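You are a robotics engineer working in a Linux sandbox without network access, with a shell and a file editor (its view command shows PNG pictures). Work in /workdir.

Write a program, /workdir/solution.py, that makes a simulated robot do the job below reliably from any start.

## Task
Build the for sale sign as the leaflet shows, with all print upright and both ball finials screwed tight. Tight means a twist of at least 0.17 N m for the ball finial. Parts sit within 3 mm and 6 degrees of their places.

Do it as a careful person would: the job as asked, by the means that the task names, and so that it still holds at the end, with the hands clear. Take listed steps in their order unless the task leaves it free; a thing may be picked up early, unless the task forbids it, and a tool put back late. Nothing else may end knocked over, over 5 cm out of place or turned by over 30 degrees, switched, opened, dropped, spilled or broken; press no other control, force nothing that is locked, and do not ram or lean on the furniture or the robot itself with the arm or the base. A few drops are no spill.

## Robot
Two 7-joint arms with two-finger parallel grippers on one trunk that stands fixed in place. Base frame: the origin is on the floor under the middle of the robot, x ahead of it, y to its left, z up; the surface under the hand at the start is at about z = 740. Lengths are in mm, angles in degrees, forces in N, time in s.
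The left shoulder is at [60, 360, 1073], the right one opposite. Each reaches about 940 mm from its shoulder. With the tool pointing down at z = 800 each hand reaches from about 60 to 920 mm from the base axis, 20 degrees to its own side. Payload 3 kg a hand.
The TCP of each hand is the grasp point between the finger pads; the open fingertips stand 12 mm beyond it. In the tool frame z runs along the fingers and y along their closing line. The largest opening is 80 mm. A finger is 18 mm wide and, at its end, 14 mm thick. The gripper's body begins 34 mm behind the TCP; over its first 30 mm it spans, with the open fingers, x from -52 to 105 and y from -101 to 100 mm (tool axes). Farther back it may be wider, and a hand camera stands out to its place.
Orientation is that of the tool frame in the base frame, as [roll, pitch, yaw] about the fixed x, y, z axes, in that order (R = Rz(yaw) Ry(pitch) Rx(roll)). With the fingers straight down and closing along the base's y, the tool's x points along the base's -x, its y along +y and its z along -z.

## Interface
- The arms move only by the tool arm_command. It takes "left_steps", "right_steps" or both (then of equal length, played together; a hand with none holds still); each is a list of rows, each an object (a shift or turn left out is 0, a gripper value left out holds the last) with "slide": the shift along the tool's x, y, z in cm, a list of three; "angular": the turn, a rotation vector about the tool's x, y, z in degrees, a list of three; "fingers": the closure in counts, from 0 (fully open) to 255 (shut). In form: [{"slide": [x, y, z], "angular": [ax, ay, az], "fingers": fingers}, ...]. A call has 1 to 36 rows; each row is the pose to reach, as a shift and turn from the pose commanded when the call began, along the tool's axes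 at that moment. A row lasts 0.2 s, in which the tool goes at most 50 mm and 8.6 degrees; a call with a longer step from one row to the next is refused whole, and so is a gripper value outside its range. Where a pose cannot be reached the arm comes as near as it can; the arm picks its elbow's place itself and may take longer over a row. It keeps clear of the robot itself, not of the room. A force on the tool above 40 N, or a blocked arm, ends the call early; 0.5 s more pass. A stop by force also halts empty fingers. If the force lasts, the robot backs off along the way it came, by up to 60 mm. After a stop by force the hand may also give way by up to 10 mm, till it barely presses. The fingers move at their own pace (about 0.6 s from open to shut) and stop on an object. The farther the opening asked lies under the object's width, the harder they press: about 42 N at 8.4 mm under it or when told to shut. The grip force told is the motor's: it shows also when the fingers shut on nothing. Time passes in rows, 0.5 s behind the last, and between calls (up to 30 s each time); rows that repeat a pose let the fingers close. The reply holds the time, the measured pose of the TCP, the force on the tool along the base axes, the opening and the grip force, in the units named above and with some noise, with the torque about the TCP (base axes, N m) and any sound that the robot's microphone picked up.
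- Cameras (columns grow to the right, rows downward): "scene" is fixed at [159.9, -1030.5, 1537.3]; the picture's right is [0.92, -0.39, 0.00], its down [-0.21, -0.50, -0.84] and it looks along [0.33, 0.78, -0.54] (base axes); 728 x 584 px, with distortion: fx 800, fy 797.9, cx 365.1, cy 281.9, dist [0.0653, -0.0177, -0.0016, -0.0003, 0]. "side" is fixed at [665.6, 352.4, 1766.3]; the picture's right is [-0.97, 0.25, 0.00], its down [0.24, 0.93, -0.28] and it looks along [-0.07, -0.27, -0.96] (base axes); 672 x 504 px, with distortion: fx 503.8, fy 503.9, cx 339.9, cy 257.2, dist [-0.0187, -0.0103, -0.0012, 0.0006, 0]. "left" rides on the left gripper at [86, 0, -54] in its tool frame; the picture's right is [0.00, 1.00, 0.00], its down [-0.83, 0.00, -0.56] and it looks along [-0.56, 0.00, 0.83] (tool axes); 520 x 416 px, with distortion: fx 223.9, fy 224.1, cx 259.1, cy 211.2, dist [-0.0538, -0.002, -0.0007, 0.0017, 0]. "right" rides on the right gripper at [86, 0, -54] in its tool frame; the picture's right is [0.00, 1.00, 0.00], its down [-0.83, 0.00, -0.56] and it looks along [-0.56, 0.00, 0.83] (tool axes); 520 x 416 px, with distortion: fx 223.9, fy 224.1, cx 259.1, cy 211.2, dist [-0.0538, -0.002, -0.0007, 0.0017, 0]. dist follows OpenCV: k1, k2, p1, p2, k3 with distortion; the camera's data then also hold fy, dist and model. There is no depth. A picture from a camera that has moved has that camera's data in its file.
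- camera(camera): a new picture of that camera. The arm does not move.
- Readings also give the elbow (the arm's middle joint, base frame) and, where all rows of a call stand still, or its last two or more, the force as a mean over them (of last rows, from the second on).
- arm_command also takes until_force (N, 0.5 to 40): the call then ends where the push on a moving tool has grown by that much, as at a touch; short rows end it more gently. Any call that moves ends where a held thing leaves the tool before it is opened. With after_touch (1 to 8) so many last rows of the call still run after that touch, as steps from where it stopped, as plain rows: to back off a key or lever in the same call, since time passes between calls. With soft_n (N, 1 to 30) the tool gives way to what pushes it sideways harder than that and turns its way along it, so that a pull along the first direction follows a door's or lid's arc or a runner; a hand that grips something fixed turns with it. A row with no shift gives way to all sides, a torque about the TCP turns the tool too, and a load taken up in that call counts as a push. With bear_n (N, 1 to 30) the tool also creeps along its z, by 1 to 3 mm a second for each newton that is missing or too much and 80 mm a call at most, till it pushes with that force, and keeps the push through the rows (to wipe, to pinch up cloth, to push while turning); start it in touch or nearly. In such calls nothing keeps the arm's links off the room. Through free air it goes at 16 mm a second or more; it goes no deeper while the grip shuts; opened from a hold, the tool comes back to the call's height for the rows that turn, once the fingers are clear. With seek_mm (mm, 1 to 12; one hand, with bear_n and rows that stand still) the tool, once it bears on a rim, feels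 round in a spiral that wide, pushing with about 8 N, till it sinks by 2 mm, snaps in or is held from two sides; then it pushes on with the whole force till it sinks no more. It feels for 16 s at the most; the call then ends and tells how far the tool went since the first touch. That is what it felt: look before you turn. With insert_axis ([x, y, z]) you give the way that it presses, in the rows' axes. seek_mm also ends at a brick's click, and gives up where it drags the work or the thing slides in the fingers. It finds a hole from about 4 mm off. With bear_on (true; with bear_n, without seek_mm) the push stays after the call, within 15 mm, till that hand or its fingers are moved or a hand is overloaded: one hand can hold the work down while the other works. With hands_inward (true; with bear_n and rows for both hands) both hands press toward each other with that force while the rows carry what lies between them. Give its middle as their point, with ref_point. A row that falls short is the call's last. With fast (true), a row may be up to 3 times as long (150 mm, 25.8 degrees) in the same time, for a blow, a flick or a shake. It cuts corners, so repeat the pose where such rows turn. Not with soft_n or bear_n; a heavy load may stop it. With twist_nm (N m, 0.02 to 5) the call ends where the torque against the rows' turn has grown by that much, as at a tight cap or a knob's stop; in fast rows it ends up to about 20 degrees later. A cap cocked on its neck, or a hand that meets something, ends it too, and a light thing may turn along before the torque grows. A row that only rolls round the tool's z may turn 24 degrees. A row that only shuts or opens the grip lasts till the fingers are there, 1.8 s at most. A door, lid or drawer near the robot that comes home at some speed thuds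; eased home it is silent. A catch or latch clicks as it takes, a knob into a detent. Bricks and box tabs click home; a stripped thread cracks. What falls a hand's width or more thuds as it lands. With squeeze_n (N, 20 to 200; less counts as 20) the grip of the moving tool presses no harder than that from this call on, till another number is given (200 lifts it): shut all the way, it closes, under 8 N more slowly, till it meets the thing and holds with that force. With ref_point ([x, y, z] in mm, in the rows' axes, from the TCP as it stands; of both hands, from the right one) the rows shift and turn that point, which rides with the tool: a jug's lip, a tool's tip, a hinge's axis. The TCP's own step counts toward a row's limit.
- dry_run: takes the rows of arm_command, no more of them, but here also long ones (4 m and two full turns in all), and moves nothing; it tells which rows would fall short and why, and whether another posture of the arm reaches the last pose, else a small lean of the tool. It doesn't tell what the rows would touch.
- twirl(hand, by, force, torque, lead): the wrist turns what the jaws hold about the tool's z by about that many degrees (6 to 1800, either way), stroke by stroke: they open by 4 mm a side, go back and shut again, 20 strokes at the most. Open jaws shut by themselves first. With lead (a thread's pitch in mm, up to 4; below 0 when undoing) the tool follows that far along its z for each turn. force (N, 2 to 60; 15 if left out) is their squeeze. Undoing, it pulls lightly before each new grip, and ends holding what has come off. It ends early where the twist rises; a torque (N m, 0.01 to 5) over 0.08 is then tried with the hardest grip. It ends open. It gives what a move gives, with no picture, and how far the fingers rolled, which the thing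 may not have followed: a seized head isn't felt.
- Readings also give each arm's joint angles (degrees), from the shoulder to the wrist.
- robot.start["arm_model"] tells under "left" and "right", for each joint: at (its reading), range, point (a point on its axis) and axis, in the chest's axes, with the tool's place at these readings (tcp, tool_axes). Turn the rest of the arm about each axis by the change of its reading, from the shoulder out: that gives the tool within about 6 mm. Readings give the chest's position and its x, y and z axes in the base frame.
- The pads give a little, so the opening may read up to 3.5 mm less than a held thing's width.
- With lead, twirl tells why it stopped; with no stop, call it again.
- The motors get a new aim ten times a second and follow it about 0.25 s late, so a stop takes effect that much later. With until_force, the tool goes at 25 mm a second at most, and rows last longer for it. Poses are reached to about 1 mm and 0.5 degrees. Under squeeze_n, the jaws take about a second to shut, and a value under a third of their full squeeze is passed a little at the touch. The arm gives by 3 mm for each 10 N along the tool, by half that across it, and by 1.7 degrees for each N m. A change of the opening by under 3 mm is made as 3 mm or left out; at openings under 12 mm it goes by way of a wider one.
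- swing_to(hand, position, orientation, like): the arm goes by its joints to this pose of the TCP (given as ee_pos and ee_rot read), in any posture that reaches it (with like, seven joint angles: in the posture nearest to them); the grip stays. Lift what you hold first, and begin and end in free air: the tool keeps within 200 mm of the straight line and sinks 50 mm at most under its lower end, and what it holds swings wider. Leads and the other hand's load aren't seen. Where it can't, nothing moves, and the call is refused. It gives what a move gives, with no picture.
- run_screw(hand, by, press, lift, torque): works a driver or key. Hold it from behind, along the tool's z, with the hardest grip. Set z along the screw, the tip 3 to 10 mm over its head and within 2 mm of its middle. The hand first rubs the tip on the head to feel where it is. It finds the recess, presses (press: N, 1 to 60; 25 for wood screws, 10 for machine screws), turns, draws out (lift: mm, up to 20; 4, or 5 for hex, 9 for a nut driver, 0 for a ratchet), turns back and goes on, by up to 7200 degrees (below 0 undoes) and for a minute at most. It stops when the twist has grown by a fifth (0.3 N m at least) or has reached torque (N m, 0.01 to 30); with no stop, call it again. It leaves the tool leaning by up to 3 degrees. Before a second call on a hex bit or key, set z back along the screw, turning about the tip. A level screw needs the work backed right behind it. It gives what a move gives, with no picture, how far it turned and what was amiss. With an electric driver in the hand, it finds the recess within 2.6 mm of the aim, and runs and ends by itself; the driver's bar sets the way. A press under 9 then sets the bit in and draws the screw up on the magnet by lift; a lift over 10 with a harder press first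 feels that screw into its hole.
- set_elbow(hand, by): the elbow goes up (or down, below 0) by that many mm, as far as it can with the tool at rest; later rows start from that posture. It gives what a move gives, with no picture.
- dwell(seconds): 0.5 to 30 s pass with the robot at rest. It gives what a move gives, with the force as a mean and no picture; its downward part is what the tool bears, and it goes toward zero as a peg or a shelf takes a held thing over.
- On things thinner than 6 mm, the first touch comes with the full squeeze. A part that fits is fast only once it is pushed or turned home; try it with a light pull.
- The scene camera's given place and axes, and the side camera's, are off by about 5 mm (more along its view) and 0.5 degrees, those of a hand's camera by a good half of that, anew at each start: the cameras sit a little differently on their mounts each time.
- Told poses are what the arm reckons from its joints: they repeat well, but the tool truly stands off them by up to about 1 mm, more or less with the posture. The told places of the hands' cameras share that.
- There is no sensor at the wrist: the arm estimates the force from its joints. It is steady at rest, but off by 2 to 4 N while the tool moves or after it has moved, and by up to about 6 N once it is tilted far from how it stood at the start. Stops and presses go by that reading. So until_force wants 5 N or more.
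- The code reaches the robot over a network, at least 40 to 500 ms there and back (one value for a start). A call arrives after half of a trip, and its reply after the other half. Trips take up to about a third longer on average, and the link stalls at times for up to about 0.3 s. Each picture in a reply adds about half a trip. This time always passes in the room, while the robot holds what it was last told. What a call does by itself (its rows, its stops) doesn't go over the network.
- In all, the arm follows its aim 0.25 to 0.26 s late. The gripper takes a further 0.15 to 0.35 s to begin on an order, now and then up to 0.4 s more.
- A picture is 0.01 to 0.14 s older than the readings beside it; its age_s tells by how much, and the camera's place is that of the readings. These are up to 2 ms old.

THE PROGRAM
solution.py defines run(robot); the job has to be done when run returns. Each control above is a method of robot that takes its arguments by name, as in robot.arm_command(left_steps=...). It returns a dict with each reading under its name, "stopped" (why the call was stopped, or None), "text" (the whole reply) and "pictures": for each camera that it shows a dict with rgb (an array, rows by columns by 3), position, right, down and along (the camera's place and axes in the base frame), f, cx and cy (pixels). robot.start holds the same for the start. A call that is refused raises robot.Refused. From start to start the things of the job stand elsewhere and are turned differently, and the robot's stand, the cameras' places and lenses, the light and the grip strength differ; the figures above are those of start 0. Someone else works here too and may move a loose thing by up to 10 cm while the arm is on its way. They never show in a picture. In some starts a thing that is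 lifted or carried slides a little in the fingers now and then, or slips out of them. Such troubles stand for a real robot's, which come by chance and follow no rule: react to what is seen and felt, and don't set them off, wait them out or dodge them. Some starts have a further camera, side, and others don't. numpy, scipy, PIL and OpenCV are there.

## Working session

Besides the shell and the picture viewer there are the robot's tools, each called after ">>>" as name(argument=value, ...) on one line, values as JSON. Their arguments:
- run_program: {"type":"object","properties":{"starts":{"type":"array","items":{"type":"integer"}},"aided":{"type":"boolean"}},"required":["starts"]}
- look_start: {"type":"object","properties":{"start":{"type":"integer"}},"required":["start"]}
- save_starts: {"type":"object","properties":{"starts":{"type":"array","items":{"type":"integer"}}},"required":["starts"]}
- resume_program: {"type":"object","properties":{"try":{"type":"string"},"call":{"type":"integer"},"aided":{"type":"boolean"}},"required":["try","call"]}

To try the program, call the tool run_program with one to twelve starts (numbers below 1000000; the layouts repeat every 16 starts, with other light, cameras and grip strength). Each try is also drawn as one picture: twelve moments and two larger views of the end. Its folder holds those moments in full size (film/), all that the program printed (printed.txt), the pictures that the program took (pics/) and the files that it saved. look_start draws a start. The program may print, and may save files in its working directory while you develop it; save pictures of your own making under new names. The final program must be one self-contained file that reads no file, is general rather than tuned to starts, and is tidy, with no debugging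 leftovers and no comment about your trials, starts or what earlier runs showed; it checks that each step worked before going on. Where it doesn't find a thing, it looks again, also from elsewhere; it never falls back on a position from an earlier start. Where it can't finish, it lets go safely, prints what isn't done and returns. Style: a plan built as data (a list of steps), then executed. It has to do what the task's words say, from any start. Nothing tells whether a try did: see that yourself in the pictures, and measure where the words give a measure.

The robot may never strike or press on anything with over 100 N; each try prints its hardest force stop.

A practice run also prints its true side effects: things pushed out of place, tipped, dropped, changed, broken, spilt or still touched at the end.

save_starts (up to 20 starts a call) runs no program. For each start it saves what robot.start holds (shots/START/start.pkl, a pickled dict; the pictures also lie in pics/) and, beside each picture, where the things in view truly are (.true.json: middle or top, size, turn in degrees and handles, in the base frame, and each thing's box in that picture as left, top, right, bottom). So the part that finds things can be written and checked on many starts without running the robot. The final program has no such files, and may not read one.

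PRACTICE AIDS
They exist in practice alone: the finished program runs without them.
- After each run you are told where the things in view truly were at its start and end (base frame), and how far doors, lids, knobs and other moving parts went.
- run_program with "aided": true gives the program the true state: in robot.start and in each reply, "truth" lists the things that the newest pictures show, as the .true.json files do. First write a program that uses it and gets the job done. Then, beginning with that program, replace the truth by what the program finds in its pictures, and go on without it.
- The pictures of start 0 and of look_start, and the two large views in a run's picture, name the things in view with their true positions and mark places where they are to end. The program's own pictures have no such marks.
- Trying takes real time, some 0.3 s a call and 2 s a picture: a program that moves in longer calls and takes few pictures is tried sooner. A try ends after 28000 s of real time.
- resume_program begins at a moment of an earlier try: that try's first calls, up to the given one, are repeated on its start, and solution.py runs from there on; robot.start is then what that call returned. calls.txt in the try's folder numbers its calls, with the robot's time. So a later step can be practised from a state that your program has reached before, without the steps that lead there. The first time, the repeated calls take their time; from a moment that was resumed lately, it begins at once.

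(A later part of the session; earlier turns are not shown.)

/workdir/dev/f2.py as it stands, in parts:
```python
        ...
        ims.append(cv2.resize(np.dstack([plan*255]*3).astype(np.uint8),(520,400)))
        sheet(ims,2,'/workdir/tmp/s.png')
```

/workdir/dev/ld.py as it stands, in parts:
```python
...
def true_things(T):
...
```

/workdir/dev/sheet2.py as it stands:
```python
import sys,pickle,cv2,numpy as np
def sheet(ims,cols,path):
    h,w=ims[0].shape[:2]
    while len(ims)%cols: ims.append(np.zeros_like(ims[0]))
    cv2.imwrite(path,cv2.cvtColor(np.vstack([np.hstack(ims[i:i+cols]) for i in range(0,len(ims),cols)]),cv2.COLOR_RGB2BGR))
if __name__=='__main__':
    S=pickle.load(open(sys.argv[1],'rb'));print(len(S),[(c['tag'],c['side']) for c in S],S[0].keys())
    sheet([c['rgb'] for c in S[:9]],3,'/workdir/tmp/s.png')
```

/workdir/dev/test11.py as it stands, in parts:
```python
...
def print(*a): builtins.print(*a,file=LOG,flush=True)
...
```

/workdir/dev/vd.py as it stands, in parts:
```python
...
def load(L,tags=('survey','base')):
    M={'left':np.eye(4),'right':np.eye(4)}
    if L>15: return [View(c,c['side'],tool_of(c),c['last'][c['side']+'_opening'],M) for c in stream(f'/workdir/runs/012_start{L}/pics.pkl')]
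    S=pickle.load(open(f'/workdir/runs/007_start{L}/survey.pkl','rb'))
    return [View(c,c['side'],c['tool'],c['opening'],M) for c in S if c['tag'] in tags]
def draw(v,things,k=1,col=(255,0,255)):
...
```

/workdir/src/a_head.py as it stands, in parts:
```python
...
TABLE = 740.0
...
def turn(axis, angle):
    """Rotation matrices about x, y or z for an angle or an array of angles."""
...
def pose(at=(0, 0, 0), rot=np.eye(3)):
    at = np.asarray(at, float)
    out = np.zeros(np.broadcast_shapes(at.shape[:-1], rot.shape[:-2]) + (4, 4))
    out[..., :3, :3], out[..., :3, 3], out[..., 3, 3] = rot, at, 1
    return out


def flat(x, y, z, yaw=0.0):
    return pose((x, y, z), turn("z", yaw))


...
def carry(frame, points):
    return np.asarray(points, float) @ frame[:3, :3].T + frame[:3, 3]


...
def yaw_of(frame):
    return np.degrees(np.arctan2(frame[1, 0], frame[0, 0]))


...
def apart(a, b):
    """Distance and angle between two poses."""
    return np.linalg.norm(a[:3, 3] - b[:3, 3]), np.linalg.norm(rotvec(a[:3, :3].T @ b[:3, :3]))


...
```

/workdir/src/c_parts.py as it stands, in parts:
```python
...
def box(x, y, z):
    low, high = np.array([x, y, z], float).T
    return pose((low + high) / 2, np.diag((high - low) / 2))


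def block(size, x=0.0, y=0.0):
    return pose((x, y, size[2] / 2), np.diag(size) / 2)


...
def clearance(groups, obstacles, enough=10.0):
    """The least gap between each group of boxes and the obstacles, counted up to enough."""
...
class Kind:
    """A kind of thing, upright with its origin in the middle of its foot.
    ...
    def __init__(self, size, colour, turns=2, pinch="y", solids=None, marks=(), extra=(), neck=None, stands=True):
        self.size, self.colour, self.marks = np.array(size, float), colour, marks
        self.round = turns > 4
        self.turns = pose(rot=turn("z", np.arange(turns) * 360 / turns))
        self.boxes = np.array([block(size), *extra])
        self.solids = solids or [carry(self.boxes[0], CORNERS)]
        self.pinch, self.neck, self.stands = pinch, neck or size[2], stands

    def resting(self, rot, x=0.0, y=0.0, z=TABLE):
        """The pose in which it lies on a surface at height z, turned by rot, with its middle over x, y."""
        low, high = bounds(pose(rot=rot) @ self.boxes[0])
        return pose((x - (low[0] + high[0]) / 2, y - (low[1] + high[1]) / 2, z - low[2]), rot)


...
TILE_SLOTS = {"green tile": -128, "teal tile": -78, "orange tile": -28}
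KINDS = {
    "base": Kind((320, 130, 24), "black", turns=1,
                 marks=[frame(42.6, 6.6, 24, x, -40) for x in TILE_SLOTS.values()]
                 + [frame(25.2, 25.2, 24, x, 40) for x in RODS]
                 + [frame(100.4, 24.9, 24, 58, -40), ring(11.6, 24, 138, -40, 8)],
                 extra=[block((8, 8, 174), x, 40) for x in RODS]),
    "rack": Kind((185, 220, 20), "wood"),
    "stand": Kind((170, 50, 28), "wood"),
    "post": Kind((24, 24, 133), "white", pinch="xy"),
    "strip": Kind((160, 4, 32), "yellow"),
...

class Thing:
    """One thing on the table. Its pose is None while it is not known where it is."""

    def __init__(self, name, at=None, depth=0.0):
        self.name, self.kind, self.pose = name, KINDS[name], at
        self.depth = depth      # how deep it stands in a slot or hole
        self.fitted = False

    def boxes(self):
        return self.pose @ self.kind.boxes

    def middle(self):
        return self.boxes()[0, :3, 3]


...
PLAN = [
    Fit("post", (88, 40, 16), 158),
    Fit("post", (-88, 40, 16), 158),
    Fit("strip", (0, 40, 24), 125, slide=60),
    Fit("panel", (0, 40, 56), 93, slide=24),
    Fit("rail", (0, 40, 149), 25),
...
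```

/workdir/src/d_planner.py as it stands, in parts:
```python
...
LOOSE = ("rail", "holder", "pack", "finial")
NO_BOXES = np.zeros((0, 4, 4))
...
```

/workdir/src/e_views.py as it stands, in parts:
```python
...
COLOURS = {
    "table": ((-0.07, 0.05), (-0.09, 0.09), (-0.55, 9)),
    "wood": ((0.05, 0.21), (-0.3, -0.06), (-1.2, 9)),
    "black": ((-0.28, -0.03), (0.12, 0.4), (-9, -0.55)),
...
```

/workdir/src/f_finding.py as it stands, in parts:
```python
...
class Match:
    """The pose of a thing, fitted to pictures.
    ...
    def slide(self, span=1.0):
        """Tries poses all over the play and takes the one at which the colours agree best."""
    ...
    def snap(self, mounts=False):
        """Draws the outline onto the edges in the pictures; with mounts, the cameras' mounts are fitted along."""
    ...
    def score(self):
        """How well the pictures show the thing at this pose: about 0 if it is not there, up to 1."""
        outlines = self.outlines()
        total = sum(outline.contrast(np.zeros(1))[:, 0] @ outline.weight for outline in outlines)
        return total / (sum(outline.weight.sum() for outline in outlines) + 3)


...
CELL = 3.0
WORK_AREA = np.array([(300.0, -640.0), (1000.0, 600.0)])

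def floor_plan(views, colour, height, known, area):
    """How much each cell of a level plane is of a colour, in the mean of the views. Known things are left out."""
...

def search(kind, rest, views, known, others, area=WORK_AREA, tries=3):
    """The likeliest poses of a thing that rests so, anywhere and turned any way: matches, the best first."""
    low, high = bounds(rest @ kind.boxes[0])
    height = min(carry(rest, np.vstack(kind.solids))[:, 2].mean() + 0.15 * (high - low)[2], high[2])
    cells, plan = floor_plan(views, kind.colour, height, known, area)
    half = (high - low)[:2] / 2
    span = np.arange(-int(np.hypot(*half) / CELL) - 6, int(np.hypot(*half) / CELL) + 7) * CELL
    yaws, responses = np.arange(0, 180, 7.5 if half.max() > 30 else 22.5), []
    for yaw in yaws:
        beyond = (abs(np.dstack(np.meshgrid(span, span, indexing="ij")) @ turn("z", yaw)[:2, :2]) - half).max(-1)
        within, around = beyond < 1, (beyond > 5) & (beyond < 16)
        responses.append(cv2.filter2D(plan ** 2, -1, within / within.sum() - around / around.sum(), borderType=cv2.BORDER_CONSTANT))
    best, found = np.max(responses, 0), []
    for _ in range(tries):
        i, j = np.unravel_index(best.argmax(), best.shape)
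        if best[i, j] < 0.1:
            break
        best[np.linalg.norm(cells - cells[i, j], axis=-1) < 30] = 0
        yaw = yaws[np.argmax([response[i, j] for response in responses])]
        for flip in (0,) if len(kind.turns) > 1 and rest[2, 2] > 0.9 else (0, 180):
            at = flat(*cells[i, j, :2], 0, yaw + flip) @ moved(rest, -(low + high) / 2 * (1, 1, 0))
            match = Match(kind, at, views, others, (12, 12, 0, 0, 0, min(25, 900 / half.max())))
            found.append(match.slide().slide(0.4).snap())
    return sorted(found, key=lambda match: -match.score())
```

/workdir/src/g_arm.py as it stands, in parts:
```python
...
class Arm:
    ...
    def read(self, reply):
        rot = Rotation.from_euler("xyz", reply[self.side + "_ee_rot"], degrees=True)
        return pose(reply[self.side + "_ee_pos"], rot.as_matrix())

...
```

```bash
cd /workdir && python3 - <<'EOF'
p='/workdir/src/c_parts.py';s=open(p).read()
s=s.replace('''    "stand": Kind((170, 50, 28), "wood"),
''','''    "stand": Kind((170, 70, 28), "wood"),
    "leaflet": Kind((420, 2, 297), "white"),
''')
s=s.replace('''

class Thing:''','''
LEAFLET_LEAN = 29.0

# Where things are kept: the holder and the height of their foot in it; and the places that each holder has.
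KEPT = {"post": ("stand", 10), "pen": ("stand", 6),
        **{name: ("rack", 6) for name in ("strip", "panel", "plate", *TILE_SLOTS)}}
PLACES = {"stand": [(-60, 0), (0, 0), (60, 0)],
          "rack": [(0, -30), (0, 30)] + [(x, y) for x in (-60, 0, 60) for y in (-90, 90)]}


class Thing:''')
open(p,'w').write(s)
p='/workdir/src/f_finding.py';s=open(p).read()
s=s.replace('''def search(kind, rest, views, known, others, area=WORK_AREA, tries=3):''','''def search(kind, rest, views, known, others, area=WORK_AREA, tries=3):''')
s=s.replace('''    height = min(carry(rest, np.vstack(kind.solids))[:, 2].mean() + 0.15 * (high - low)[2], high[2])
''','''    height = min(carry(rest, np.vstack(kind.solids))[:, 2].mean() + 0.15 * (high - low)[2], high[2])
    height = low[2] if kind is KINDS["leaflet"] else height
''')
s=s.replace('''            match = Match(kind, at, views, others, (12, 12, 0, 0, 0, min(25, 900 / half.max())))
''','''            leeway = max(12, half.max() / 5)
            match = Match(kind, at, views, others, (leeway, leeway, 0, 0, 0, np.clip(900 / half.max(), 8, 25)))
''')
s+='''

def clutter_in(views, known):
    """Boxes round whatever else stands on the table."""
    boxes = []
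    for height in TABLE + np.array([25, 50, 90, 130]):
        cells, plan = floor_plan(views, "foreign", height, known, WORK_AREA)
        solid = ndimage.binary_opening(plan > 0.8, iterations=2)
        labels, count = ndimage.label(ndimage.binary_dilation(solid, iterations=6))
        for label in range(1, count + 1):
            middle, size, yaw = cv2.minAreaRect(np.float32(cells[solid & (labels == label)][:, :2]))
            boxes.append(flat(*middle, TABLE, yaw) @ block((*np.add(size, 8), height + 20 - TABLE)))
    return np.array(boxes).reshape(-1, 4, 4)


class Scene:
    """What is known about the things on the table."""

    def __init__(self):
        names = ["base", "rack", "stand", "leaflet"] + [step.part for step in PLAN if isinstance(step, Fit)]
        self.things = [Thing(name) for name in names]
        self.base, self.clutter = self.things[0], NO_BOXES
        self.mounts = {"left": np.eye(4), "right": np.eye(4)}

    def named(self, *names):
        return [thing for name in names for thing in self.things if thing.name == name]

    def boxes(self, *but):
        return np.concatenate([NO_BOXES] + [thing.boxes() for thing in self.things if thing.pose is not None and thing not in but])

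    def match(self, thing, views, at=None, **options):
        return Match(thing.kind, thing.pose if at is None else at, views, self.boxes(thing), **options)

    def find(self, thing, views, area=WORK_AREA):
        """Looks for a thing on the table, resting in its usual way; tells whether it is there."""
        rot = {"finial": turn("y", 90), "leaflet": turn("x", LEAFLET_LEAN)}.get(thing.name, np.eye(3))
        known = self.boxes(thing, *self.named("base", "rack", "stand"))
        found = search(thing.kind, thing.kind.resting(rot), views, known, self.boxes(thing), area)
        found = [match for match in found if match.score() > thing.kind.plain and self.has_room(thing, match.pose)]
        thing.pose, thing.depth = found[0].pose if found else None, 0.0
        return bool(found)

    def has_room(self, thing, at):
        return clearance((at @ thing.kind.boxes[:1])[None], self.boxes(thing))[0] > -5

    def find_kept(self, thing, views):
        """Looks for a thing in the places of its holder; tells whether it is there."""
        name, foot = KEPT[thing.name]
        holder, thing.pose = self.named(name)[0], None
        places = [holder.pose @ pose((x, y, foot)) for x, y in PLACES[name] if holder.pose is not None]
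        taken = [other.pose[:2, 3] for other in self.things if other.name in KEPT and other.pose is not None]
        found = [self.match(thing, views, at, play=(2, 2, 0, 0, 0, 0)).slide() for at in places
                 if all(np.linalg.norm(at[:2, 3] - other) > 20 for other in taken)]
        best = max(found, key=Match.score, default=None)
        if best and best.score() > thing.kind.plain:
            thing.pose, thing.depth = best.pose, holder.kind.size[2] - foot
        return thing.pose is not None

    def survey(self, views):
        """Finds all that has not been found yet; returns what is still missing."""
        if self.base.pose is None and self.find(self.base, views):
            self.base.pose = self.match(self.base, views).snap(True).snap(True).pose
        for thing in self.named("rack", "stand", "leaflet", *KEPT, *LOOSE):
            if thing.pose is None:
                (self.find_kept if thing.name in KEPT else self.find)(thing, views)
        self.clutter = clutter_in(views, self.boxes())
        return [thing for thing in self.things if thing.pose is None and thing.name != "leaflet"]
'''
open(p,'w').write(s)
p='/workdir/src/e_views.py';s=open(p).read()
s=s.replace('''    "table": ((-0.07, 0.05), (-0.09, 0.09), (-0.55, 9)),
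''','''    "foreign": ((0.06, 9), (-9, 9), (-9, 9)),
''')
open(p,'w').write(s)
p='/workdir/src/c_parts.py';s=open(p).read()
s=s.replace("self.pinch, self.neck, self.stands = pinch, neck or size[2], stands","self.pinch, self.neck, self.stands, self.plain = pinch, neck or size[2], stands, 0.03")
open(p,'w').write(s)
EOF
cat > dev/f3.py <<'EOF'
exec(open('/workdir/dev/vd.py').read())
ims=[]
for L in map(int,sys.argv[1:]):
    t0=time.time();V=load(L,('survey',));T=true_things(TRUTH[L%16]);S=Scene();S.mounts=V[0].mounts;miss=S.survey(V);out=[]
    for th in S.things:
        if th.pose is None: out.append(th.name+' NONE');continue
        sc=S.match(th,V).score()
        if th.name=='leaflet': out.append(f'leaf {th.pose[:2,3]} {yaw_of(th.pose):.0f} s{sc*100:.0f}');continue
        t=min((t for t in T if t.name==th.name),key=lambda t:np.linalg.norm(t.middle()-th.middle()));d=np.linalg.norm(th.middle()-t.middle())
        a=min(apart(th.pose@k,t.pose)[1] for k in t.kind.turns)
        out.append(f'{th.name[:4]} {sc*100:.0f}'+(f' BAD {d:.0f} {a:.0f}' if d>3 or a>8 else ''))
    print(L,'|'.join(out),[(b[:3,3].round().tolist(),(2*np.linalg.norm(b[:3,:3],axis=0)).round().tolist()) for b in S.clutter],round(time.time()-t0),flush=True)
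    ims.append(draw(V[2],np.concatenate([S.boxes(),S.clutter])))
sheet(ims[:9],3,f'/workdir/tmp/s{sys.argv[1]}.png')
EOF
export OMP_NUM_THREADS=1; (python3 dev/f3.py 16 17 19 22 24 25 27 28 31 > tmp/a.txt & python3 dev/f3.py 2 4 5 7 10 13 14 > tmp/b.txt; wait; cat tmp/a.txt tmp/b.txt | sed 's/\.0//g')
```

```text
16 base 60|rack 68|stan 59 BAD 617 3|leaf [876.3 -53.7] 94 s49|post NONE|post NONE|stri 84|pane 50|rail 78|fini 67|fini 58|plat 86|oran 88|teal 69|gree 71|hold 87|pack 60|pen 5 BAD 558 3 [([680, -544, 762], [359, 182, 45]), ([342, 593, 775], [92, 20, 70]), ([672, -529, 775], [158, 332, 70]), ([348, 584, 795], [38, 104, 110]), ([531, 586, 795], [56, 35, 110]), ([567, -500, 795], [101, 78, 110]), ([735, -495, 795], [80, 82, 110]), ([372, 575, 815], [56, 140, 150]), ([479, -467, 815], [48, 42, 150]), ([508, 576, 815], [53, 83, 150]), ([606, -562, 815], [158, 41, 150]), ([678, -480, 815], [206, 71, 150])] 12
17 base 65|rack 70|stan 31 BAD 696 62|leaf [ 951.1 -145.8] 103 s63|post NONE|post NONE|stri 95|pane 80|rail 82|fini 76|fini 70|plat 94|oran 88|teal 88|gree 87|hold 92|pack 59|pen 4 BAD 720 2 [([314, -43, 762], [1094, 35, 45]), ([391, 568, 762], [38, 27, 45]), ([782, -572, 762], [143, 359, 45]), ([314, -364, 775], [554, 35, 70]), ([313, 254, 775], [35, 602, 70]), ([395, 559, 775], [47, 62, 70]), ([771, -570, 775], [149, 338, 70]), ([795, -384, 775], [19, 19, 70]), ([316, -482, 795], [323, 41, 110]), ([315, -190, 795], [41, 200, 110]), ([315, 245, 795], [590, 38, 110]), ([391, 554, 795], [52, 88, 110]), ([523, 590, 795], [54, 35, 110]), ([750, -564, 795], [268, 147, 110]), ([318, -488, 815], [311, 44, 150]), ([318, -194, 815], [203, 44, 150]), ([316, 238, 815], [581, 41, 150]), ([408, 558, 815], [80, 89, 150]), ([526, 569, 815], [68, 101, 150]), ([729, -546, 815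], [264, 135, 150])] 12
19 base 62|rack 68|stan 65|leaf [856.4  35.8] 88 s58|post 50|post 49|stri 89|pane 42|rail 79|fini 67|fini 65|plat 94|oran 85|teal 75|gree 81|hold 90|pack 52|pen 37 [([680, -544, 762], [182, 365, 45]), ([320, 593, 775], [41, 20, 70]), ([676, -529, 775], [158, 335, 70]), ([342, 584, 795], [38, 92, 110]), ([532, 586, 795], [53, 35, 110]), ([671, -500, 795], [257, 104, 110]), ([368, 576, 815], [53, 131, 150]), ([482, -463, 815], [49, 41, 150]), ([482, -375, 815], [38, 31, 150]), ([514, 578, 815], [50, 77, 150]), ([657, -512, 815], [254, 137, 150])] 12
22 base 58|rack 71|stan 36 BAD 686 88|leaf [920.7  60.3] 90 s60|post NONE|post NONE|stri 83|pane 37|rail 80|fini 71|fini 71|plat 83|oran 90|teal 66|gree 64|hold 87|pack 53|pen NONE [([730, -494, 762], [185, 359, 45]), ([723, -481, 775], [158, 332, 70]), ([616, -450, 795], [110, 92, 110]), ([789, -432, 795], [86, 80, 110]), ([380, 593, 815], [89, 20, 150]), ([501, 593, 815], [25, 25, 150]), ([717, -442, 815], [68, 206, 150])] 12
24 base 64|rack 72|stan 43 BAD 712 89|leaf [911.7  43.7] 100 s51|post NONE|post NONE|stri 86|pane 52|rail 74|fini 66|fini 64|plat 88|oran 92|teal 70|gree 73|hold 88|pack 51|pen NONE [([730, -496, 762], [182, 359, 45]), ([723, -482, 775], [161, 332, 70]), ([613, -467, 795], [105, 81, 110]), ([792, -438, 795], [92, 47, 110]), ([717, -445, 815], [74, 206, 150])] 12
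25 base 61|rack 63|stan 34 BAD 706 86|leaf [807.8  12.2] 90 s55|post NONE|post NONE|stri 90|pane 50|rail 68|fini 73|fini 69|plat 91|oran 84|teal 61|gree 67|hold 89|pack 58|pen NONE [([346, 556, 762], [59, 29, 45]), ([676, -598, 762], [92, 359, 45]), ([795, -463, 762], [33, 33, 45]), ([354, 550, 775], [116, 107, 70]), ([669, -595, 775], [332, 98, 70]), ([781, -429, 775], [28, 65, 70]), ([364, 546, 795], [137, 113, 110]), ([515, 591, 795], [33, 27, 110]), ([565, -591, 795], [106, 117, 110]), ([746, -580, 795], [86, 162, 110]), ([376, 542, 815], [149, 122, 150]), ([624, -582, 815], [125, 314, 150]), ([522, 546, 815], [113, 62, 150])] 12
27 base 58|rack 76|stan 68|leaf [894.6 -41.9] 94 s65|post 61|post 53|stri 90|pane 46|rail 75|fini 63|fini 56|plat 88|oran 90|teal 76|gree 65|hold 89|pack 65|pen 28 BAD 4 0 [([356, 566, 762], [52, 121, 45]), ([681, -598, 762], [92, 362, 45]), ([363, 550, 775], [134, 107, 70]), ([669, -594, 775], [101, 332, 70]), ([372, 546, 795], [152, 113, 110]), ([521, 589, 795], [59, 38, 110]), ([565, -590, 795], [107, 115, 110]), ([726, -564, 795], [75, 113, 110]), ([384, 542, 815], [164, 122, 150]), ([624, -582, 815], [308, 125, 150]), ([524, 545, 815], [116, 47, 150])] 12
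28 base 61|rack 70|stan 31 BAD 627 87|leaf [867.5 -60.2] 90 s61|post NONE|post NONE|stri 78|pane 59|rail 82|fini 81|fini 77|plat 92|oran 91|teal 81|gree 80|hold 89|pack 53|pen NONE [([354, 563, 762], [68, 26, 45]), ([678, -574, 762], [140, 362, 45]), ([354, 572, 775], [62, 116, 70]), ([670, -571, 775], [146, 329, 70]), ([358, 566, 795], [125, 74, 110]), ([463, 556, 795], [21, 23, 110]), ([522, 590, 795], [38, 29, 110]), ([647, -568, 795], [155, 271, 110]), ([368, 560, 815], [86, 131, 150]), ([627, -550, 815], [308, 140, 150]), ([522, 562, 815], [83, 62, 150])] 12
31 base 62|rack 70|stan 39 BAD 613 89|leaf [ 925.1 -220.7] 96 s66|post NONE|post NONE|stri 88|pane 58 BAD 3 0|rail 82|fini 70|fini 68|plat 88|oran 91|teal 73|gree 70|hold 94|pack 58|pen NONE [([377, 562, 762], [98, 47, 45]), ([730, -598, 762], [92, 359, 45]), ([784, -326, 762], [23, 41, 45]), ([366, 565, 775], [107, 92, 70]), ([718, -595, 775], [98, 335, 70]), ([794, -376, 775], [28, 75, 70]), ([388, 545, 795], [125, 116, 110]), ([520, 589, 795], [55, 35, 110]), ([681, -589, 795], [254, 108, 110]), ([399, 540, 815], [125, 140, 150]), ([531, 545, 815], [116, 62, 150]), ([672, -582, 815], [230, 125, 150])] 12
2 base 62|rack 73|stan 66|leaf [840.5 -45.3] 91 s43|post 48|post 44|stri 94|pane 55|rail 68|fini 57 BAD 5 173|fini 53|plat 92|oran 90|teal 82|gree 79|hold 86|pack 51|pen 28 [([349, 568, 762], [142, 75, 45]), ([558, 518, 762], [32, 122, 45]), ([681, -598, 762], [362, 92, 45]), ([394, 550, 775], [197, 107, 70]), ([668, -595, 775], [98, 329, 70]), ([438, 545, 795], [116, 278, 110]), ([618, -590, 795], [111, 292, 110]), ([428, 540, 815], [125, 245, 150]), ([596, -582, 815], [125, 275, 150])] 9
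4 base 58|rack 76|stan 63 BAD 4 0|leaflet NONE|post 58 BAD 3 0|post 49 BAD 4 0|stri 85|pane 67|rail 79|fini 60 BAD 3 2|fini 51 BAD 3 4|plat 89|oran 93|teal 77|gree 75|hold 85|pack 53|pen 26 BAD 6 0 [([312, -7, 762], [1142, 32, 45]), ([778, -574, 762], [359, 140, 45]), ([313, -39, 775], [1187, 35, 70]), ([424, 572, 775], [107, 62, 70]), ([760, -571, 775], [146, 323, 70]), ([313, -296, 795], [35, 695, 110]), ([315, 317, 795], [452, 38, 110]), ([490, 566, 795], [74, 239, 110]), ([718, -547, 795], [104, 245, 110]), ([315, -295, 815], [38, 698, 150]), ([316, 311, 815], [434, 41, 150]), ([475, 558, 815], [209, 89, 150]), ([697, -551, 815], [209, 137, 150])] 8
5 base 49|rack 74|stan 65|leaf [ 967.9 -161.9] 90 s71|post 64|post 59|stri 88|pane 68 BAD 5 0|rail 83|fini 78|fini 76|plat 86|oran 94|teal 81|gree 80|hold 91|pack 64|pen 41 [([312, -43, 762], [1052, 32, 45]), ([387, 566, 762], [21, 21, 45]), ([562, 520, 762], [125, 35, 45]), ([781, -599, 762], [359, 89, 45]), ([314, -58, 775], [1136, 35, 70]), ([417, 583, 775], [118, 67, 70]), ([561, 506, 775], [116, 20, 70]), ([762, -595, 775], [326, 98, 70]), ([332, 7, 795], [1281, 288, 110]), ([720, -589, 795], [248, 104, 110]), ([316, -296, 815], [695, 41, 150]), ([316, 192, 815], [197, 41, 150]), ([417, 506, 815], [369, 202, 150]), ([699, -582, 815], [125, 212, 150])] 9
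7 base 60|rack 70|stan 54|leaf [883.4 -42.8] 89 s54|post 71|post 56|stri 80|pane 69|rail 81|fini 65|fini 65|plat 91|oran 91|teal 80|gree 81|hold 94|pack 55|pen 48 [([355, 558, 762], [56, 35, 45]), ([568, 522, 762], [143, 35, 45]), ([706, -598, 762], [311, 92, 45]), ([893, -592, 762], [58, 27, 45]), ([385, 577, 775], [156, 86, 70]), ([716, -594, 775], [329, 101, 70]), ([462, 546, 795], [113, 266, 110]), ([687, -589, 795], [266, 110, 110]), ([450, 542, 815], [122, 236, 150]), ([507, -544, 815], [21, 21, 150]), ([661, -567, 815], [220, 156, 150])] 8
10 base 58|rack 76|stan 64|leaf [947.9 -67.3] 88 s52|post 57 BAD 4 1|post 48 BAD 4 1|stri 85|pane 66 BAD 4 0|rail 77|fini 74|fini 66|plat 91|oran 92|teal 80 BAD 3 0|gree 81|hold 91|pack 49|pen 37 [([312, -12, 762], [1145, 32, 45]), ([389, 568, 762], [25, 21, 45]), ([774, -574, 762], [350, 140, 45]), ([314, -40, 775], [1190, 35, 70]), ([424, 572, 775], [62, 107, 70]), ([759, -571, 775], [146, 326, 70]), ([314, -367, 795], [554, 35, 110]), ([314, 0, 795], [107, 35, 110]), ([314, 182, 795], [188, 35, 110]), ([315, 428, 795], [38, 224, 110]), ([488, 564, 795], [77, 239, 110]), ([721, -560, 795], [248, 144, 110]), ([699, -634, 795], [16, 16, 110]), ([315, -488, 815], [311, 38, 150]), ([315, -193, 815], [200, 38, 150]), ([315, 0, 815], [113, 38, 150]), ([315, 191, 815], [200, 38, 150]), ([316, 428, 815], [194, 41, 150]), ([472, 558, 815], [89, 209, 150]), ([700, -534, 815], [234, 150, 150])] 9
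13 base 46|rack 71|stan 67|leaf [888.8  36.6] 94 s64|post 68|post 66|stri 90|pane 52 BAD 3 0|rail 80|fini 59|fini 58|plat 89|oran 89|teal 81|gree 78|hold 88|pack 70|pen 23 BAD 3 0 [([344, 563, 762], [95, 26, 45]), ([678, -574, 762], [140, 362, 45]), ([384, 572, 775], [176, 62, 70]), ([666, -571, 775], [326, 146, 70]), ([438, 566, 795], [74, 284, 110]), ([622, -568, 795], [154, 282, 110]), ([428, 558, 815], [89, 251, 150]), ([603, -532, 815], [279, 194, 150])] 9
14 base 63 BAD 4 0|rack 72|stan 68 BAD 4 0|leaf [878.6 -46.5] 99 s62|post 72 BAD 5 0|post 66 BAD 5 0|stri 85|pane 55 BAD 3 0|rail 77 BAD 3 0|fini 79 BAD 4 0|fini 71 BAD 4 0|plat 93 BAD 4 0|oran 84 BAD 3 0|teal 87 BAD 4 0|gree 83 BAD 4 0|hold 87 BAD 4 0|pack 67 BAD 4 0|pen 41 [([337, 557, 762], [103, 52, 45]), ([676, -599, 762], [365, 89, 45]), ([558, 520, 762], [35, 122, 45]), ([384, 550, 775], [107, 176, 70]), ([664, -595, 775], [98, 329, 70]), ([436, 545, 795], [116, 281, 110]), ([615, -588, 795], [113, 290, 110]), ([428, 540, 815], [125, 251, 150]), ([591, -581, 815], [127, 272, 150])] 9
```

```bash
cd /workdir && python3 - <<'EOF'
p='/workdir/src/f_finding.py';s=open(p).read()
s=s[:s.index('\n\ndef clutter_in')]
s=s.replace('WORK_AREA = np.array([(300.0, -640.0), (1000.0, 600.0)])','''WORK_AREA = np.array([(325.0, -640.0), (1080.0, 530.0)])
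SEEN = 0.15             # the least score at which a thing counts as seen''')
s=s.replace('tries=3):','tries=4):')
s+='''

def clutter_in(views, known):
    """Boxes round the other things that lie on the table, band by band."""
    cells, plan = floor_plan(views, "foreign", TABLE + 25, known, WORK_AREA)
    solid = ndimage.binary_opening(plan > 0.8, iterations=3)
    boxes = []
    for first in range(0, len(solid), 20):
        band = solid[first:first + 20]
        labels, count = ndimage.label(ndimage.binary_closing(np.pad(band.any(0), 9), iterations=8)[9:-9])
        for label in range(1, count + 1):
            x, y, _ = cells[first:first + 20][band & (labels == label)].T
            boxes.append(box((x.min() - 4, x.max() + 4), (y.min() - 4, y.max() + 4), (TABLE, TABLE + 45)))
    return np.array(boxes).reshape(-1, 4, 4)


class Scene:
    """What is known about the things on the table."""

    def __init__(self):
        names = ["base", "rack", "stand", "leaflet"] + [step.part for step in PLAN if isinstance(step, Fit)]
        self.things = [Thing(name) for name in names]
        for thing in self.named(*KEPT):
            thing.holder = self.named(KEPT[thing.name][0])[0]
        self.base, self.clutter = self.things[0], NO_BOXES
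        self.mounts = {"left": np.eye(4), "right": np.eye(4)}

    def named(self, *names):
        return [thing for name in names for thing in self.things if thing.name == name]

    def boxes(self, *but):
        return np.concatenate([NO_BOXES] + [thing.boxes() for thing in self.things if thing.pose is not None and thing not in but])

    def match(self, thing, views, at=None, **options):
        return Match(thing.kind, thing.pose if at is None else at, views, self.boxes(thing), **options)

    def has_room(self, thing, at):
        return clearance((at @ thing.kind.boxes[:1])[None], self.boxes(thing))[0] > -5

    def find(self, thing, views, area=WORK_AREA):
        """Looks for a thing that rests on the table in its usual way, and for all that it holds."""
        contents = [other for other in self.things if other.holder is thing]
        rot = {"finial": turn("y", 90), "leaflet": turn("x", LEAFLET_LEAN)}.get(thing.name, np.eye(3))
        for one in thing, *contents:
            one.pose = None
        known = self.boxes(*self.named("base", "rack", "stand"))
        for match in search(thing.kind, thing.kind.resting(rot), views, known, self.boxes(), area):
            if match.score() > SEEN and self.has_room(thing, match.pose):
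                thing.pose = match.pose
                if all(self.find_kept(one, views) for one in contents):
                    return True
                for one in thing, *contents:
                    one.pose = None
        return False

    def find_kept(self, thing, views):
        """Looks for a thing in the free places of its holder."""
        holder, foot = thing.holder, KEPT[thing.name][1]
        taken = [other.pose[:2, 3] for other in self.things if other.holder is holder and other.pose is not None]
        places = [holder.pose @ pose((x, y, foot)) for x, y in PLACES[holder.name]]
        places = [at for at in places if all(np.linalg.norm(at[:2, 3] - other) > 20 for other in taken)]
        scores = [self.match(thing, views, at, play=(2, 2, 0, 0, 0, 0)).slide().score() for at in places]
        if max(scores) > SEEN / 2:
            thing.pose, thing.depth = places[np.argmax(scores)], holder.kind.size[2] - foot
        return thing.pose is not None

    def survey(self, views):
        """Finds all that has not been found yet; returns what is still missing."""
        if self.base.pose is None and self.find(self.base, views):
            self.base.pose = self.match(self.base, views).snap(True).snap(True).pose
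        for thing in self.named("rack", "stand", "leaflet", *LOOSE):
            if thing.pose is None:
                self.find(thing, views)
        self.clutter = clutter_in(views, self.boxes())
        return [thing for thing in self.things if thing.pose is None and thing.name != "leaflet"]
'''
open(p,'w').write(s)
p='/workdir/src/c_parts.py';s=open(p).read()
s=s.replace("self.pinch, self.neck, self.stands, self.plain = pinch, neck or size[2], stands, 0.03","self.pinch, self.neck, self.stands = pinch, neck or size[2], stands")
s=s.replace('''        self.depth = depth      # how deep it stands in a slot or hole
''','''        self.holder, self.depth = None, depth       # what it is kept in, and how deep
''')
open(p,'w').write(s)
p='/workdir/dev/f3.py';s=open(p).read()
s=s.replace("[(b[:3,3].round().tolist(),(2*np.linalg.norm(b[:3,:3],axis=0)).round().tolist()) for b in S.clutter]","len(S.clutter),[b[:2,3].round().tolist() for b in S.clutter if b[1,3]>-430]")
s=s.replace("out.append(f'{th.name[:4]} {sc*100:.0f}'+(f' BAD {d:.0f} {a:.0f}' if d>3 or a>8 else ''))","out+=[f'{th.name[:4]} {sc*100:.0f} BAD {d:.0f} {a:.0f}'] if d>(3 if L>15 else 6) or a>8 or sc<.2 else []")
open(p,'w').write(s)
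EOF
export OMP_NUM_THREADS=1; (python3 dev/f3.py 16 17 19 22 24 25 27 28 31 > tmp/a.txt & python3 dev/f3.py 2 4 5 7 10 13 14 > tmp/b.txt; wait; cat tmp/a.txt tmp/b.txt | sed 's/\.0//g')
```

```text
16 stand NONE|leaf [876.3 -53.7] 94 s49|post NONE|post NONE|pen NONE 7 [] 13
17 stand NONE|leaf [ 951.2 -145.8] 103 s63|post NONE|post NONE|pen NONE 7 [] 12
19 stand NONE|leaf [876.   29.6] 94 s17|post NONE|post NONE|pen NONE 9 [[796, -342], [806, -342]] 12
22 stand NONE|leaf [920.7  60.3] 90 s60|post NONE|post NONE|pen NONE 7 [] 12
24 stand NONE|leaf [911.7  43.7] 100 s51|post NONE|post NONE|pen NONE 7 [] 12
25 stand NONE|leaf [807.8  12.2] 90 s55|post NONE|post NONE|pen NONE 9 [] 13
27 stand NONE|leaf [894.6 -41.9] 94 s65|post NONE|post NONE|fini 56 BAD 6 173|pen NONE 8 [[776, -410]] 12
28 stand NONE|leaf [868.3 -59.2] 89 s62|post NONE|post NONE|pen NONE 7 [] 13
31 stand NONE|leaf [ 925.  -220.6] 96 s66|post NONE|post NONE|pen NONE 7 [] 12
2 stand NONE|leaf [840.5 -45.3] 91 s43|post NONE|post NONE|rail 23 BAD 776 86|fini 56 BAD 5 174|pen NONE 12 [[502, 516], [534, 516], [589, 516], [742, -382], [754, -382]] 9
4 leaf [977.2 -75.7] 79 s59|pen 19 BAD 4 0 7 [] 9
5 leaf [ 967.9 -161.7] 90 s71 10 [[502, 516], [534, 516], [586, 516]] 9
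7 stand NONE|leaf [883.6 -41.5] 89 s54|post NONE|post NONE|pen NONE 10 [[502, 518], [530, 518], [596, 518], [628, 518]] 8
10 leaf [948.  -67.3] 88 s52 7 [] 9
13 leaf [888.8  36.5] 94 s64|pen 8 BAD 1 0 7 [] 8
14 stand NONE|leaf [878.7 -46.5] 99 s62|post NONE|post NONE|pack 30 BAD 1026 5|pen NONE 11 [[502, 516], [534, 516], [589, 516], [770, -422]] 8
```

View /workdir/tmp/s16.png

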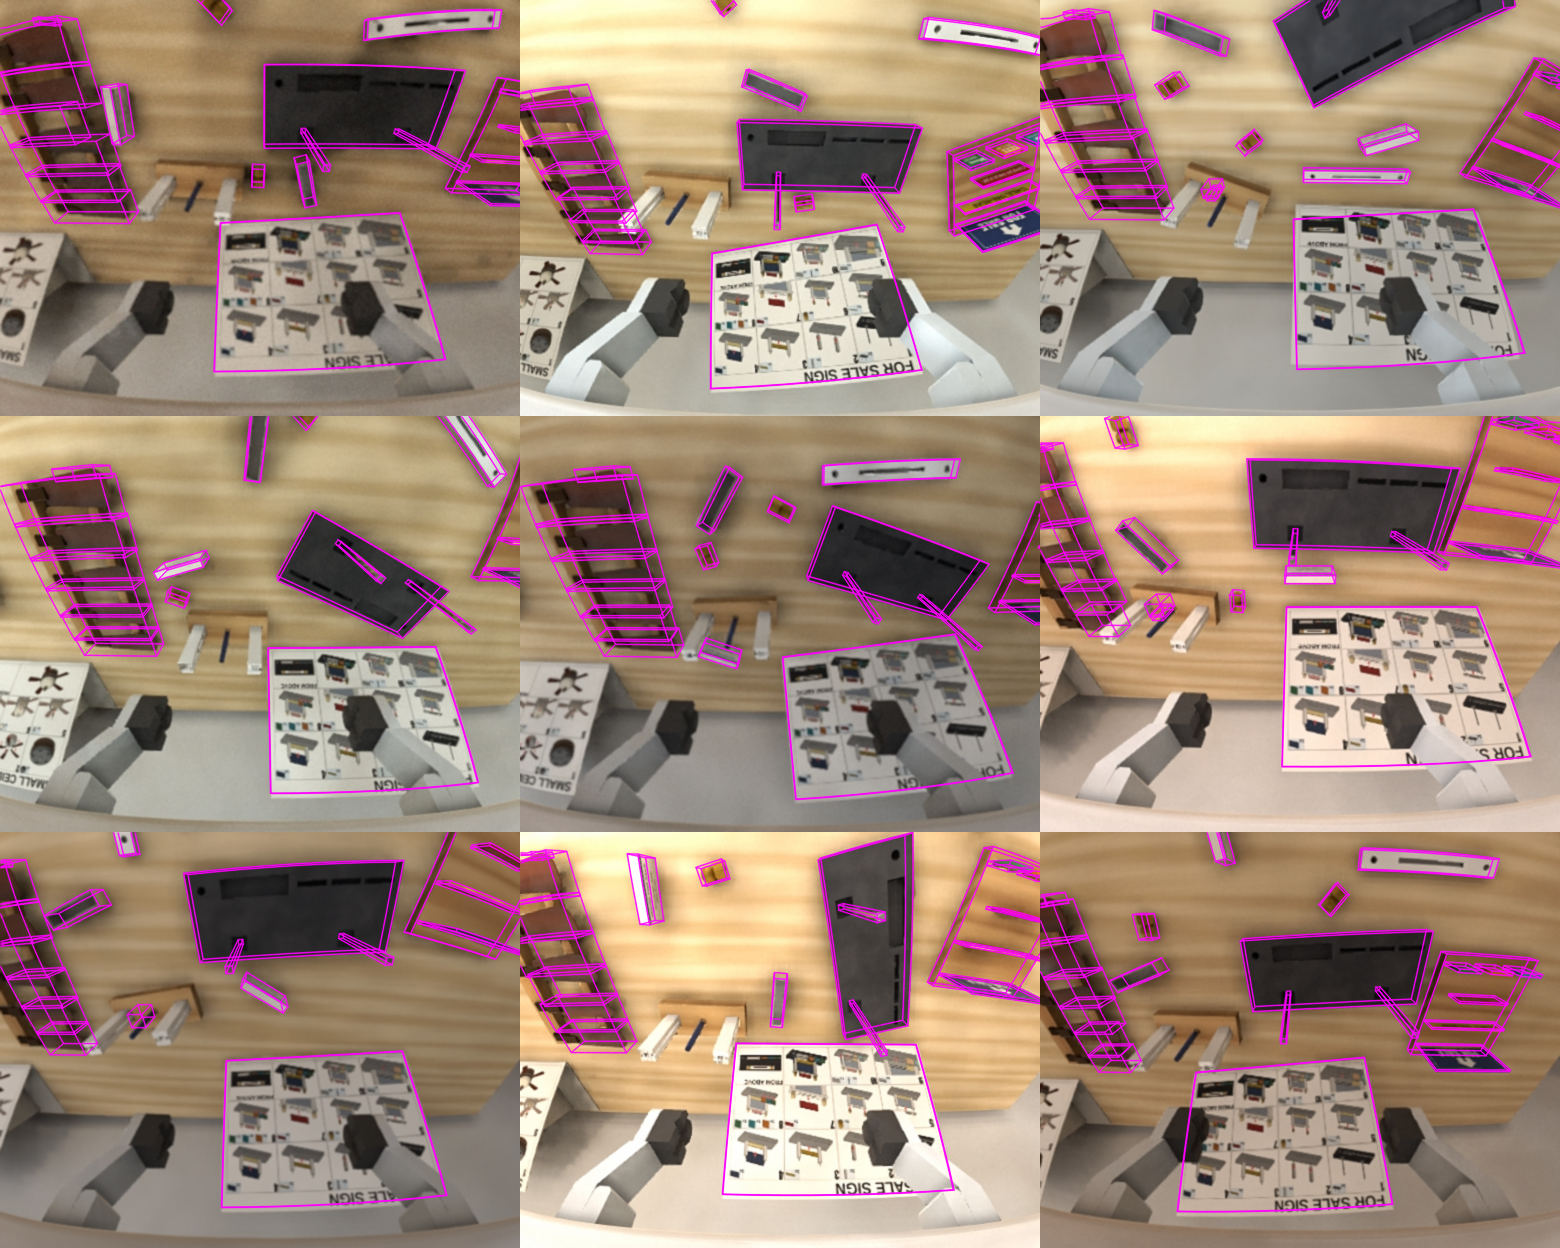

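```bash
cd /workdir && cat > dev/f4.py <<'EOF'
exec(open('/workdir/dev/vd.py').read())
ims=[]
for L in (16,19,31):
    V=load(L);T=true_things(TRUTH[L%16]);S=Scene();S.mounts=V[0].mounts
    S.find(S.base,V);S.base.pose=S.match(S.base,V).snap(True).snap(True).pose;st=S.named('stand')[0]
    for m in search(st.kind,st.kind.resting(np.eye(3)),V,NO_BOXES,S.boxes()): print(L,m.pose[:2,3],round(yaw_of(m.pose)),round(m.score(),2))
    t=[t for t in T if t.name=='stand'][0];print('true',t.pose[:2,3],yaw_of(t.pose))
    cells,plan=floor_plan(V,'wood',758,NO_BOXES,WORK_AREA);ims.append(np.dstack([plan*255]*3).astype(np.uint8))
    cells,plan=floor_plan(V,'white',741,NO_BOXES,WORK_AREA);ims.append(np.dstack([plan*255]*3).astype(np.uint8))
sheet(ims,2,'/workdir/tmp/s.png')
EOF
OMP_NUM_THREADS=1 python3 dev/f4.py
```

```text
16 [613.5 330.2] 89 0.42
16 [713.2 276.9] -2 0.3
16 [680.9 382.6] -1 0.19
16 [759.1 328.3] 89 0.19
true [ 772. -288.] -94.0
19 [ 811.9 -318.8] 68 0.53
19 [ 586.2 -599.2] 0 0.28
19 [669. 232.] 166 0.26
19 [695.1 339.1] 165 0.17
true [ 811. -318.] -113.0
31 [ 810.6 -378.8] 88 0.52
31 [770.  125.2] -2 0.24
31 [774.  234.6] -2 0.23
31 [862.2 172.5] 89 0.03
true [ 809. -378.] -92.0
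```

View /workdir/tmp/s.png

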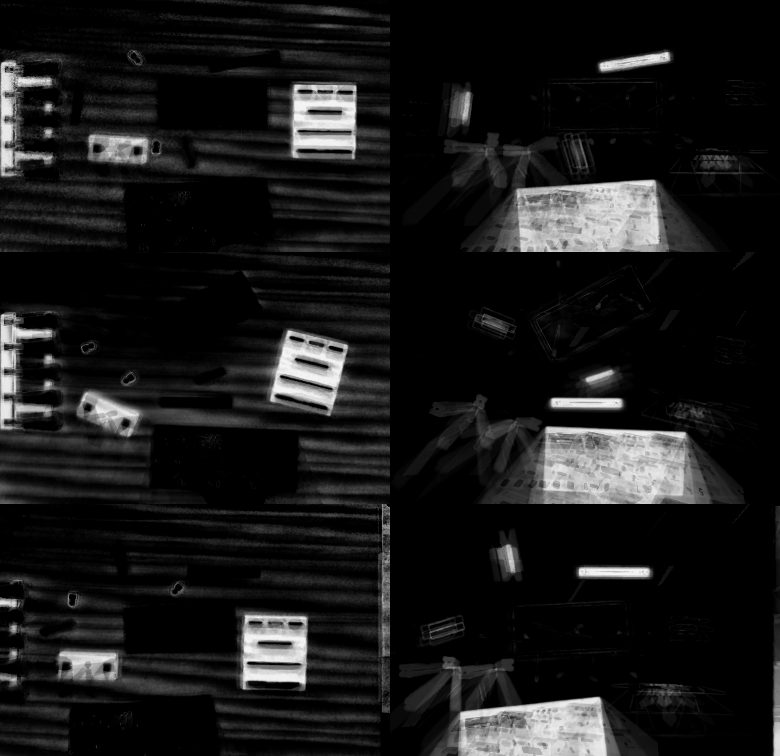

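```bash
cd /workdir && python3 - <<'EOF'
p='/workdir/src/f_finding.py';s=open(p).read()
s=s.replace('''        known = self.boxes(*self.named("base", "rack", "stand"))
        for match in search(thing.kind, thing.kind.resting(rot), views, known, self.boxes(), area):''','''        for match in search(thing.kind, thing.kind.resting(rot), views, self.boxes(), self.boxes(), area):''')
s=s.replace("match.slide().slide(0.4).snap()","match.slide().slide(0.7).slide(0.25).snap()")
open(p,'w').write(s)
EOF
export OMP_NUM_THREADS=1; (python3 dev/f3.py 16 17 19 22 24 25 27 28 31 > tmp/a.txt & python3 dev/f3.py 2 4 5 7 10 13 14 > tmp/b.txt; wait; cat tmp/a.txt tmp/b.txt | sed 's/\.0//g')
```

```text
16 stand NONE|leaf [876.3 -53.7] 94 s49|post NONE|post NONE|pen NONE 7 [] 15
17 leaf [ 951.2 -145.8] 103 s63 7 [] 14
19 leaf [856.5  35.7] 88 s58|pen 17 BAD 1 1 7 [] 14
22 leaf [920.7  60.3] 90 s60 7 [] 14
24 stand NONE|leaf [911.7  43.7] 100 s51|post NONE|post NONE|pen NONE 7 [] 14
25 leaf [807.8  12.2] 90 s55|pen 19 BAD 2 0 7 [] 14
27 leaf [894.6 -41.9] 94 s65|pen 13 BAD 1 0 7 [] 13
28 leaf [867.5 -60.2] 90 s61 7 [] 14
31 leaf [ 925.  -220.5] 96 s67 7 [] 13
2 leaf [840.5 -45.3] 91 s43|rail 24 BAD 777 86|fini 57 BAD 4 173|pen 9 BAD 1 0 10 [[502, 516], [534, 516], [589, 516]] 10
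4 leaf [977.1 -75.6] 79 s59|pen 19 BAD 4 0 7 [] 10
5 leaf [ 967.9 -161.8] 90 s71 10 [[502, 516], [534, 516], [586, 516]] 9
7 leaf [883.4 -42.8] 89 s54 10 [[502, 518], [530, 518], [596, 518], [628, 518]] 10
10 leaf [948.  -67.4] 88 s52 7 [] 10
13 leaf [888.8  36.5] 94 s64|pen 8 BAD 1 0 7 [] 9
14 leaf [878.6 -46.5] 99 s61|pack 29 BAD 1033 3 10 [[502, 516], [534, 516], [589, 516]] 10
```

```bash
cd /workdir && python3 - <<'EOF'
p='/workdir/src/f_finding.py';s=open(p).read()
s=s.replace('''                if all(self.find_kept(one, views) for one in contents):''','''                if sum(self.find_kept(one, views) - SEEN for one in contents) >= 0:''')
s=s.replace('''        """Looks for a thing in the free places of its holder."""''','''        """Puts a thing in that free place of its holder at which it is seen best; returns how well."""''')
s=s.replace('''        if max(scores) > SEEN / 2:
            thing.pose, thing.depth = places[np.argmax(scores)], holder.kind.size[2] - foot
        return thing.pose is not None
''','''        thing.pose, thing.depth = places[np.argmax(scores)], holder.kind.size[2] - foot
        return max(scores)
''')
open(p,'w').write(s)
EOF
cat > dev/f4.py <<'EOF'
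exec(open('/workdir/dev/vd.py').read())
ims=[]
for L,n in ((16,'stand'),(24,'stand'),(2,'rail'),(14,'pack')):
    V=load(L,('survey',));T=true_things(TRUTH[L%16]);S=Scene();S.mounts=V[0].mounts;S.survey(V)
    st=S.named(n)[0];print(L,st.pose is not None);st.pose=None
    for m in search(st.kind,st.kind.resting(np.eye(3)),V,S.boxes(),S.boxes()): print(L,m.pose[:2,3],round(yaw_of(m.pose)),round(m.score(),2))
    t=[t for t in T if t.name==n][0];print('true',t.pose[:2,3],yaw_of(t.pose))
    cells,plan=floor_plan(V,st.kind.colour,740+st.kind.size[2]*.65,S.boxes(),WORK_AREA);ims.append(np.dstack([plan*255]*3).astype(np.uint8))
sheet(ims,2,'/workdir/tmp/s.png')
EOF
OMP_NUM_THREADS=1 python3 dev/f4.py
```

```text
16 False
16 [ 771.5 -289.6] 86 0.48
16 [ 735.  -597.3] 0 0.31
16 [ 585.5 -597.9] 0 0.26
16 [ 764.6 -597.4] 0 0.26
true [ 772. -288.] -94.0
24 False
24 [ 786.1 -549.8] 0 0.3
24 [ 689.1 -550.3] 0 0.29
24 [ 635.3 -550.5] 0 0.26
24 [ 816.  -549.7] 1 0.26
true [ 815. -261.] -88.0
2 True
2 [938.3 519.8] 0 0.24
2 [923.7 519.9] 0 0.23
2 [900.1 520. ] 0 0.23
2 [883.1 520.2] 0 0.23
true [450. -85.] -94.0
14 True
14 [926.5 512.9] -3 0.29
14 [856.4 513.6] -2 0.28
14 [883.1 513.4] -2 0.27
14 [821.7 514.3] -1 0.27
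true [ 451. -404.] 174.0
```

View /workdir/tmp/s.png

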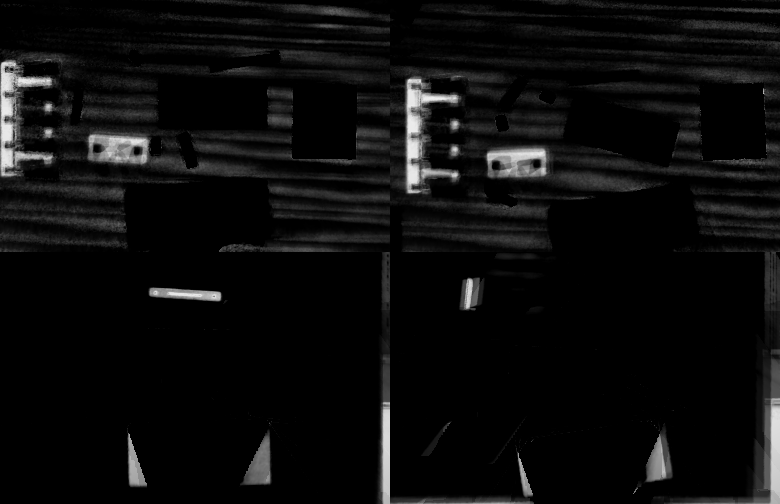

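```bash
cd /workdir && python3 - <<'EOF'
p='/workdir/src/f_finding.py';s=open(p).read()
a=s.index("        beyond = (abs(np.dstack");b=s.index("    best, found = np.max")
s=s[:a]+'''        beyond = abs(np.dstack(np.meshgrid(span, span, indexing="ij")) @ turn("z", yaw)[:2, :2]) - half
        within = beyond.max(-1) < 1
        flanks = [(abs(beyond[..., k] - 11) < 5) & (beyond[..., 1 - k] < 5) for k in (0, 1)]
        template = within / within.sum() - sum(flank / flank.sum() for flank in flanks) / 2
        responses.append(cv2.filter2D(plan ** 1.5, -1, template, borderType=cv2.BORDER_REPLICATE))
'''+s[b:]
s=s.replace("axis=-1) < 30] = 0","axis=-1) < max(25, 0.7 * half.max())] = 0")
open(p,'w').write(s)
EOF
export OMP_NUM_THREADS=1; (python3 dev/f3.py 16 17 19 22 24 25 27 28 31 > tmp/a.txt & python3 dev/f3.py 2 4 5 7 10 13 14 > tmp/b.txt; wait; cat tmp/a.txt tmp/b.txt | sed 's/\.0//g')
```

```text
16 leaf [876.3 -53.7] 94 s50 7 [] 14
17 leaf [ 951.2 -145.8] 103 s63 7 [] 15
19 leaf [856.4  35.8] 88 s58|pen 17 BAD 1 1 7 [] 14
22 leaf [920.7  60.3] 90 s60 7 [] 14
24 leaf [911.7  43.7] 100 s51 7 [] 14
25 leaf [807.8  12.2] 90 s55|pen 19 BAD 2 0 7 [] 14
27 leaf [894.6 -41.9] 94 s65|pen 13 BAD 1 0 7 [] 14
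28 leaf [867.5 -60.1] 90 s61 7 [] 15
31 leaf [ 925.  -220.6] 96 s67 7 [] 15
2 leaf [840.5 -45.3] 91 s43|fini 57 BAD 4 173|pack 51 BAD 298 46|pen 9 BAD 1 0 10 [[502, 516], [534, 516], [589, 516]] 10
4 leaf [977.2 -75.6] 79 s59|pen 19 BAD 4 0 7 [] 10
5 leaf [ 967.9 -161.8] 90 s71 10 [[502, 516], [534, 516], [586, 516]] 10
7 leaf [883.4 -42.8] 89 s54 10 [[502, 518], [530, 518], [596, 518], [628, 518]] 9
10 leaf [948.  -67.3] 88 s52 7 [] 10
13 leaf [888.8  36.5] 94 s64|pen 8 BAD 1 0 7 [] 10
14 leaf [878.6 -46.5] 99 s62 10 [[502, 516], [534, 516], [589, 516]] 10
```

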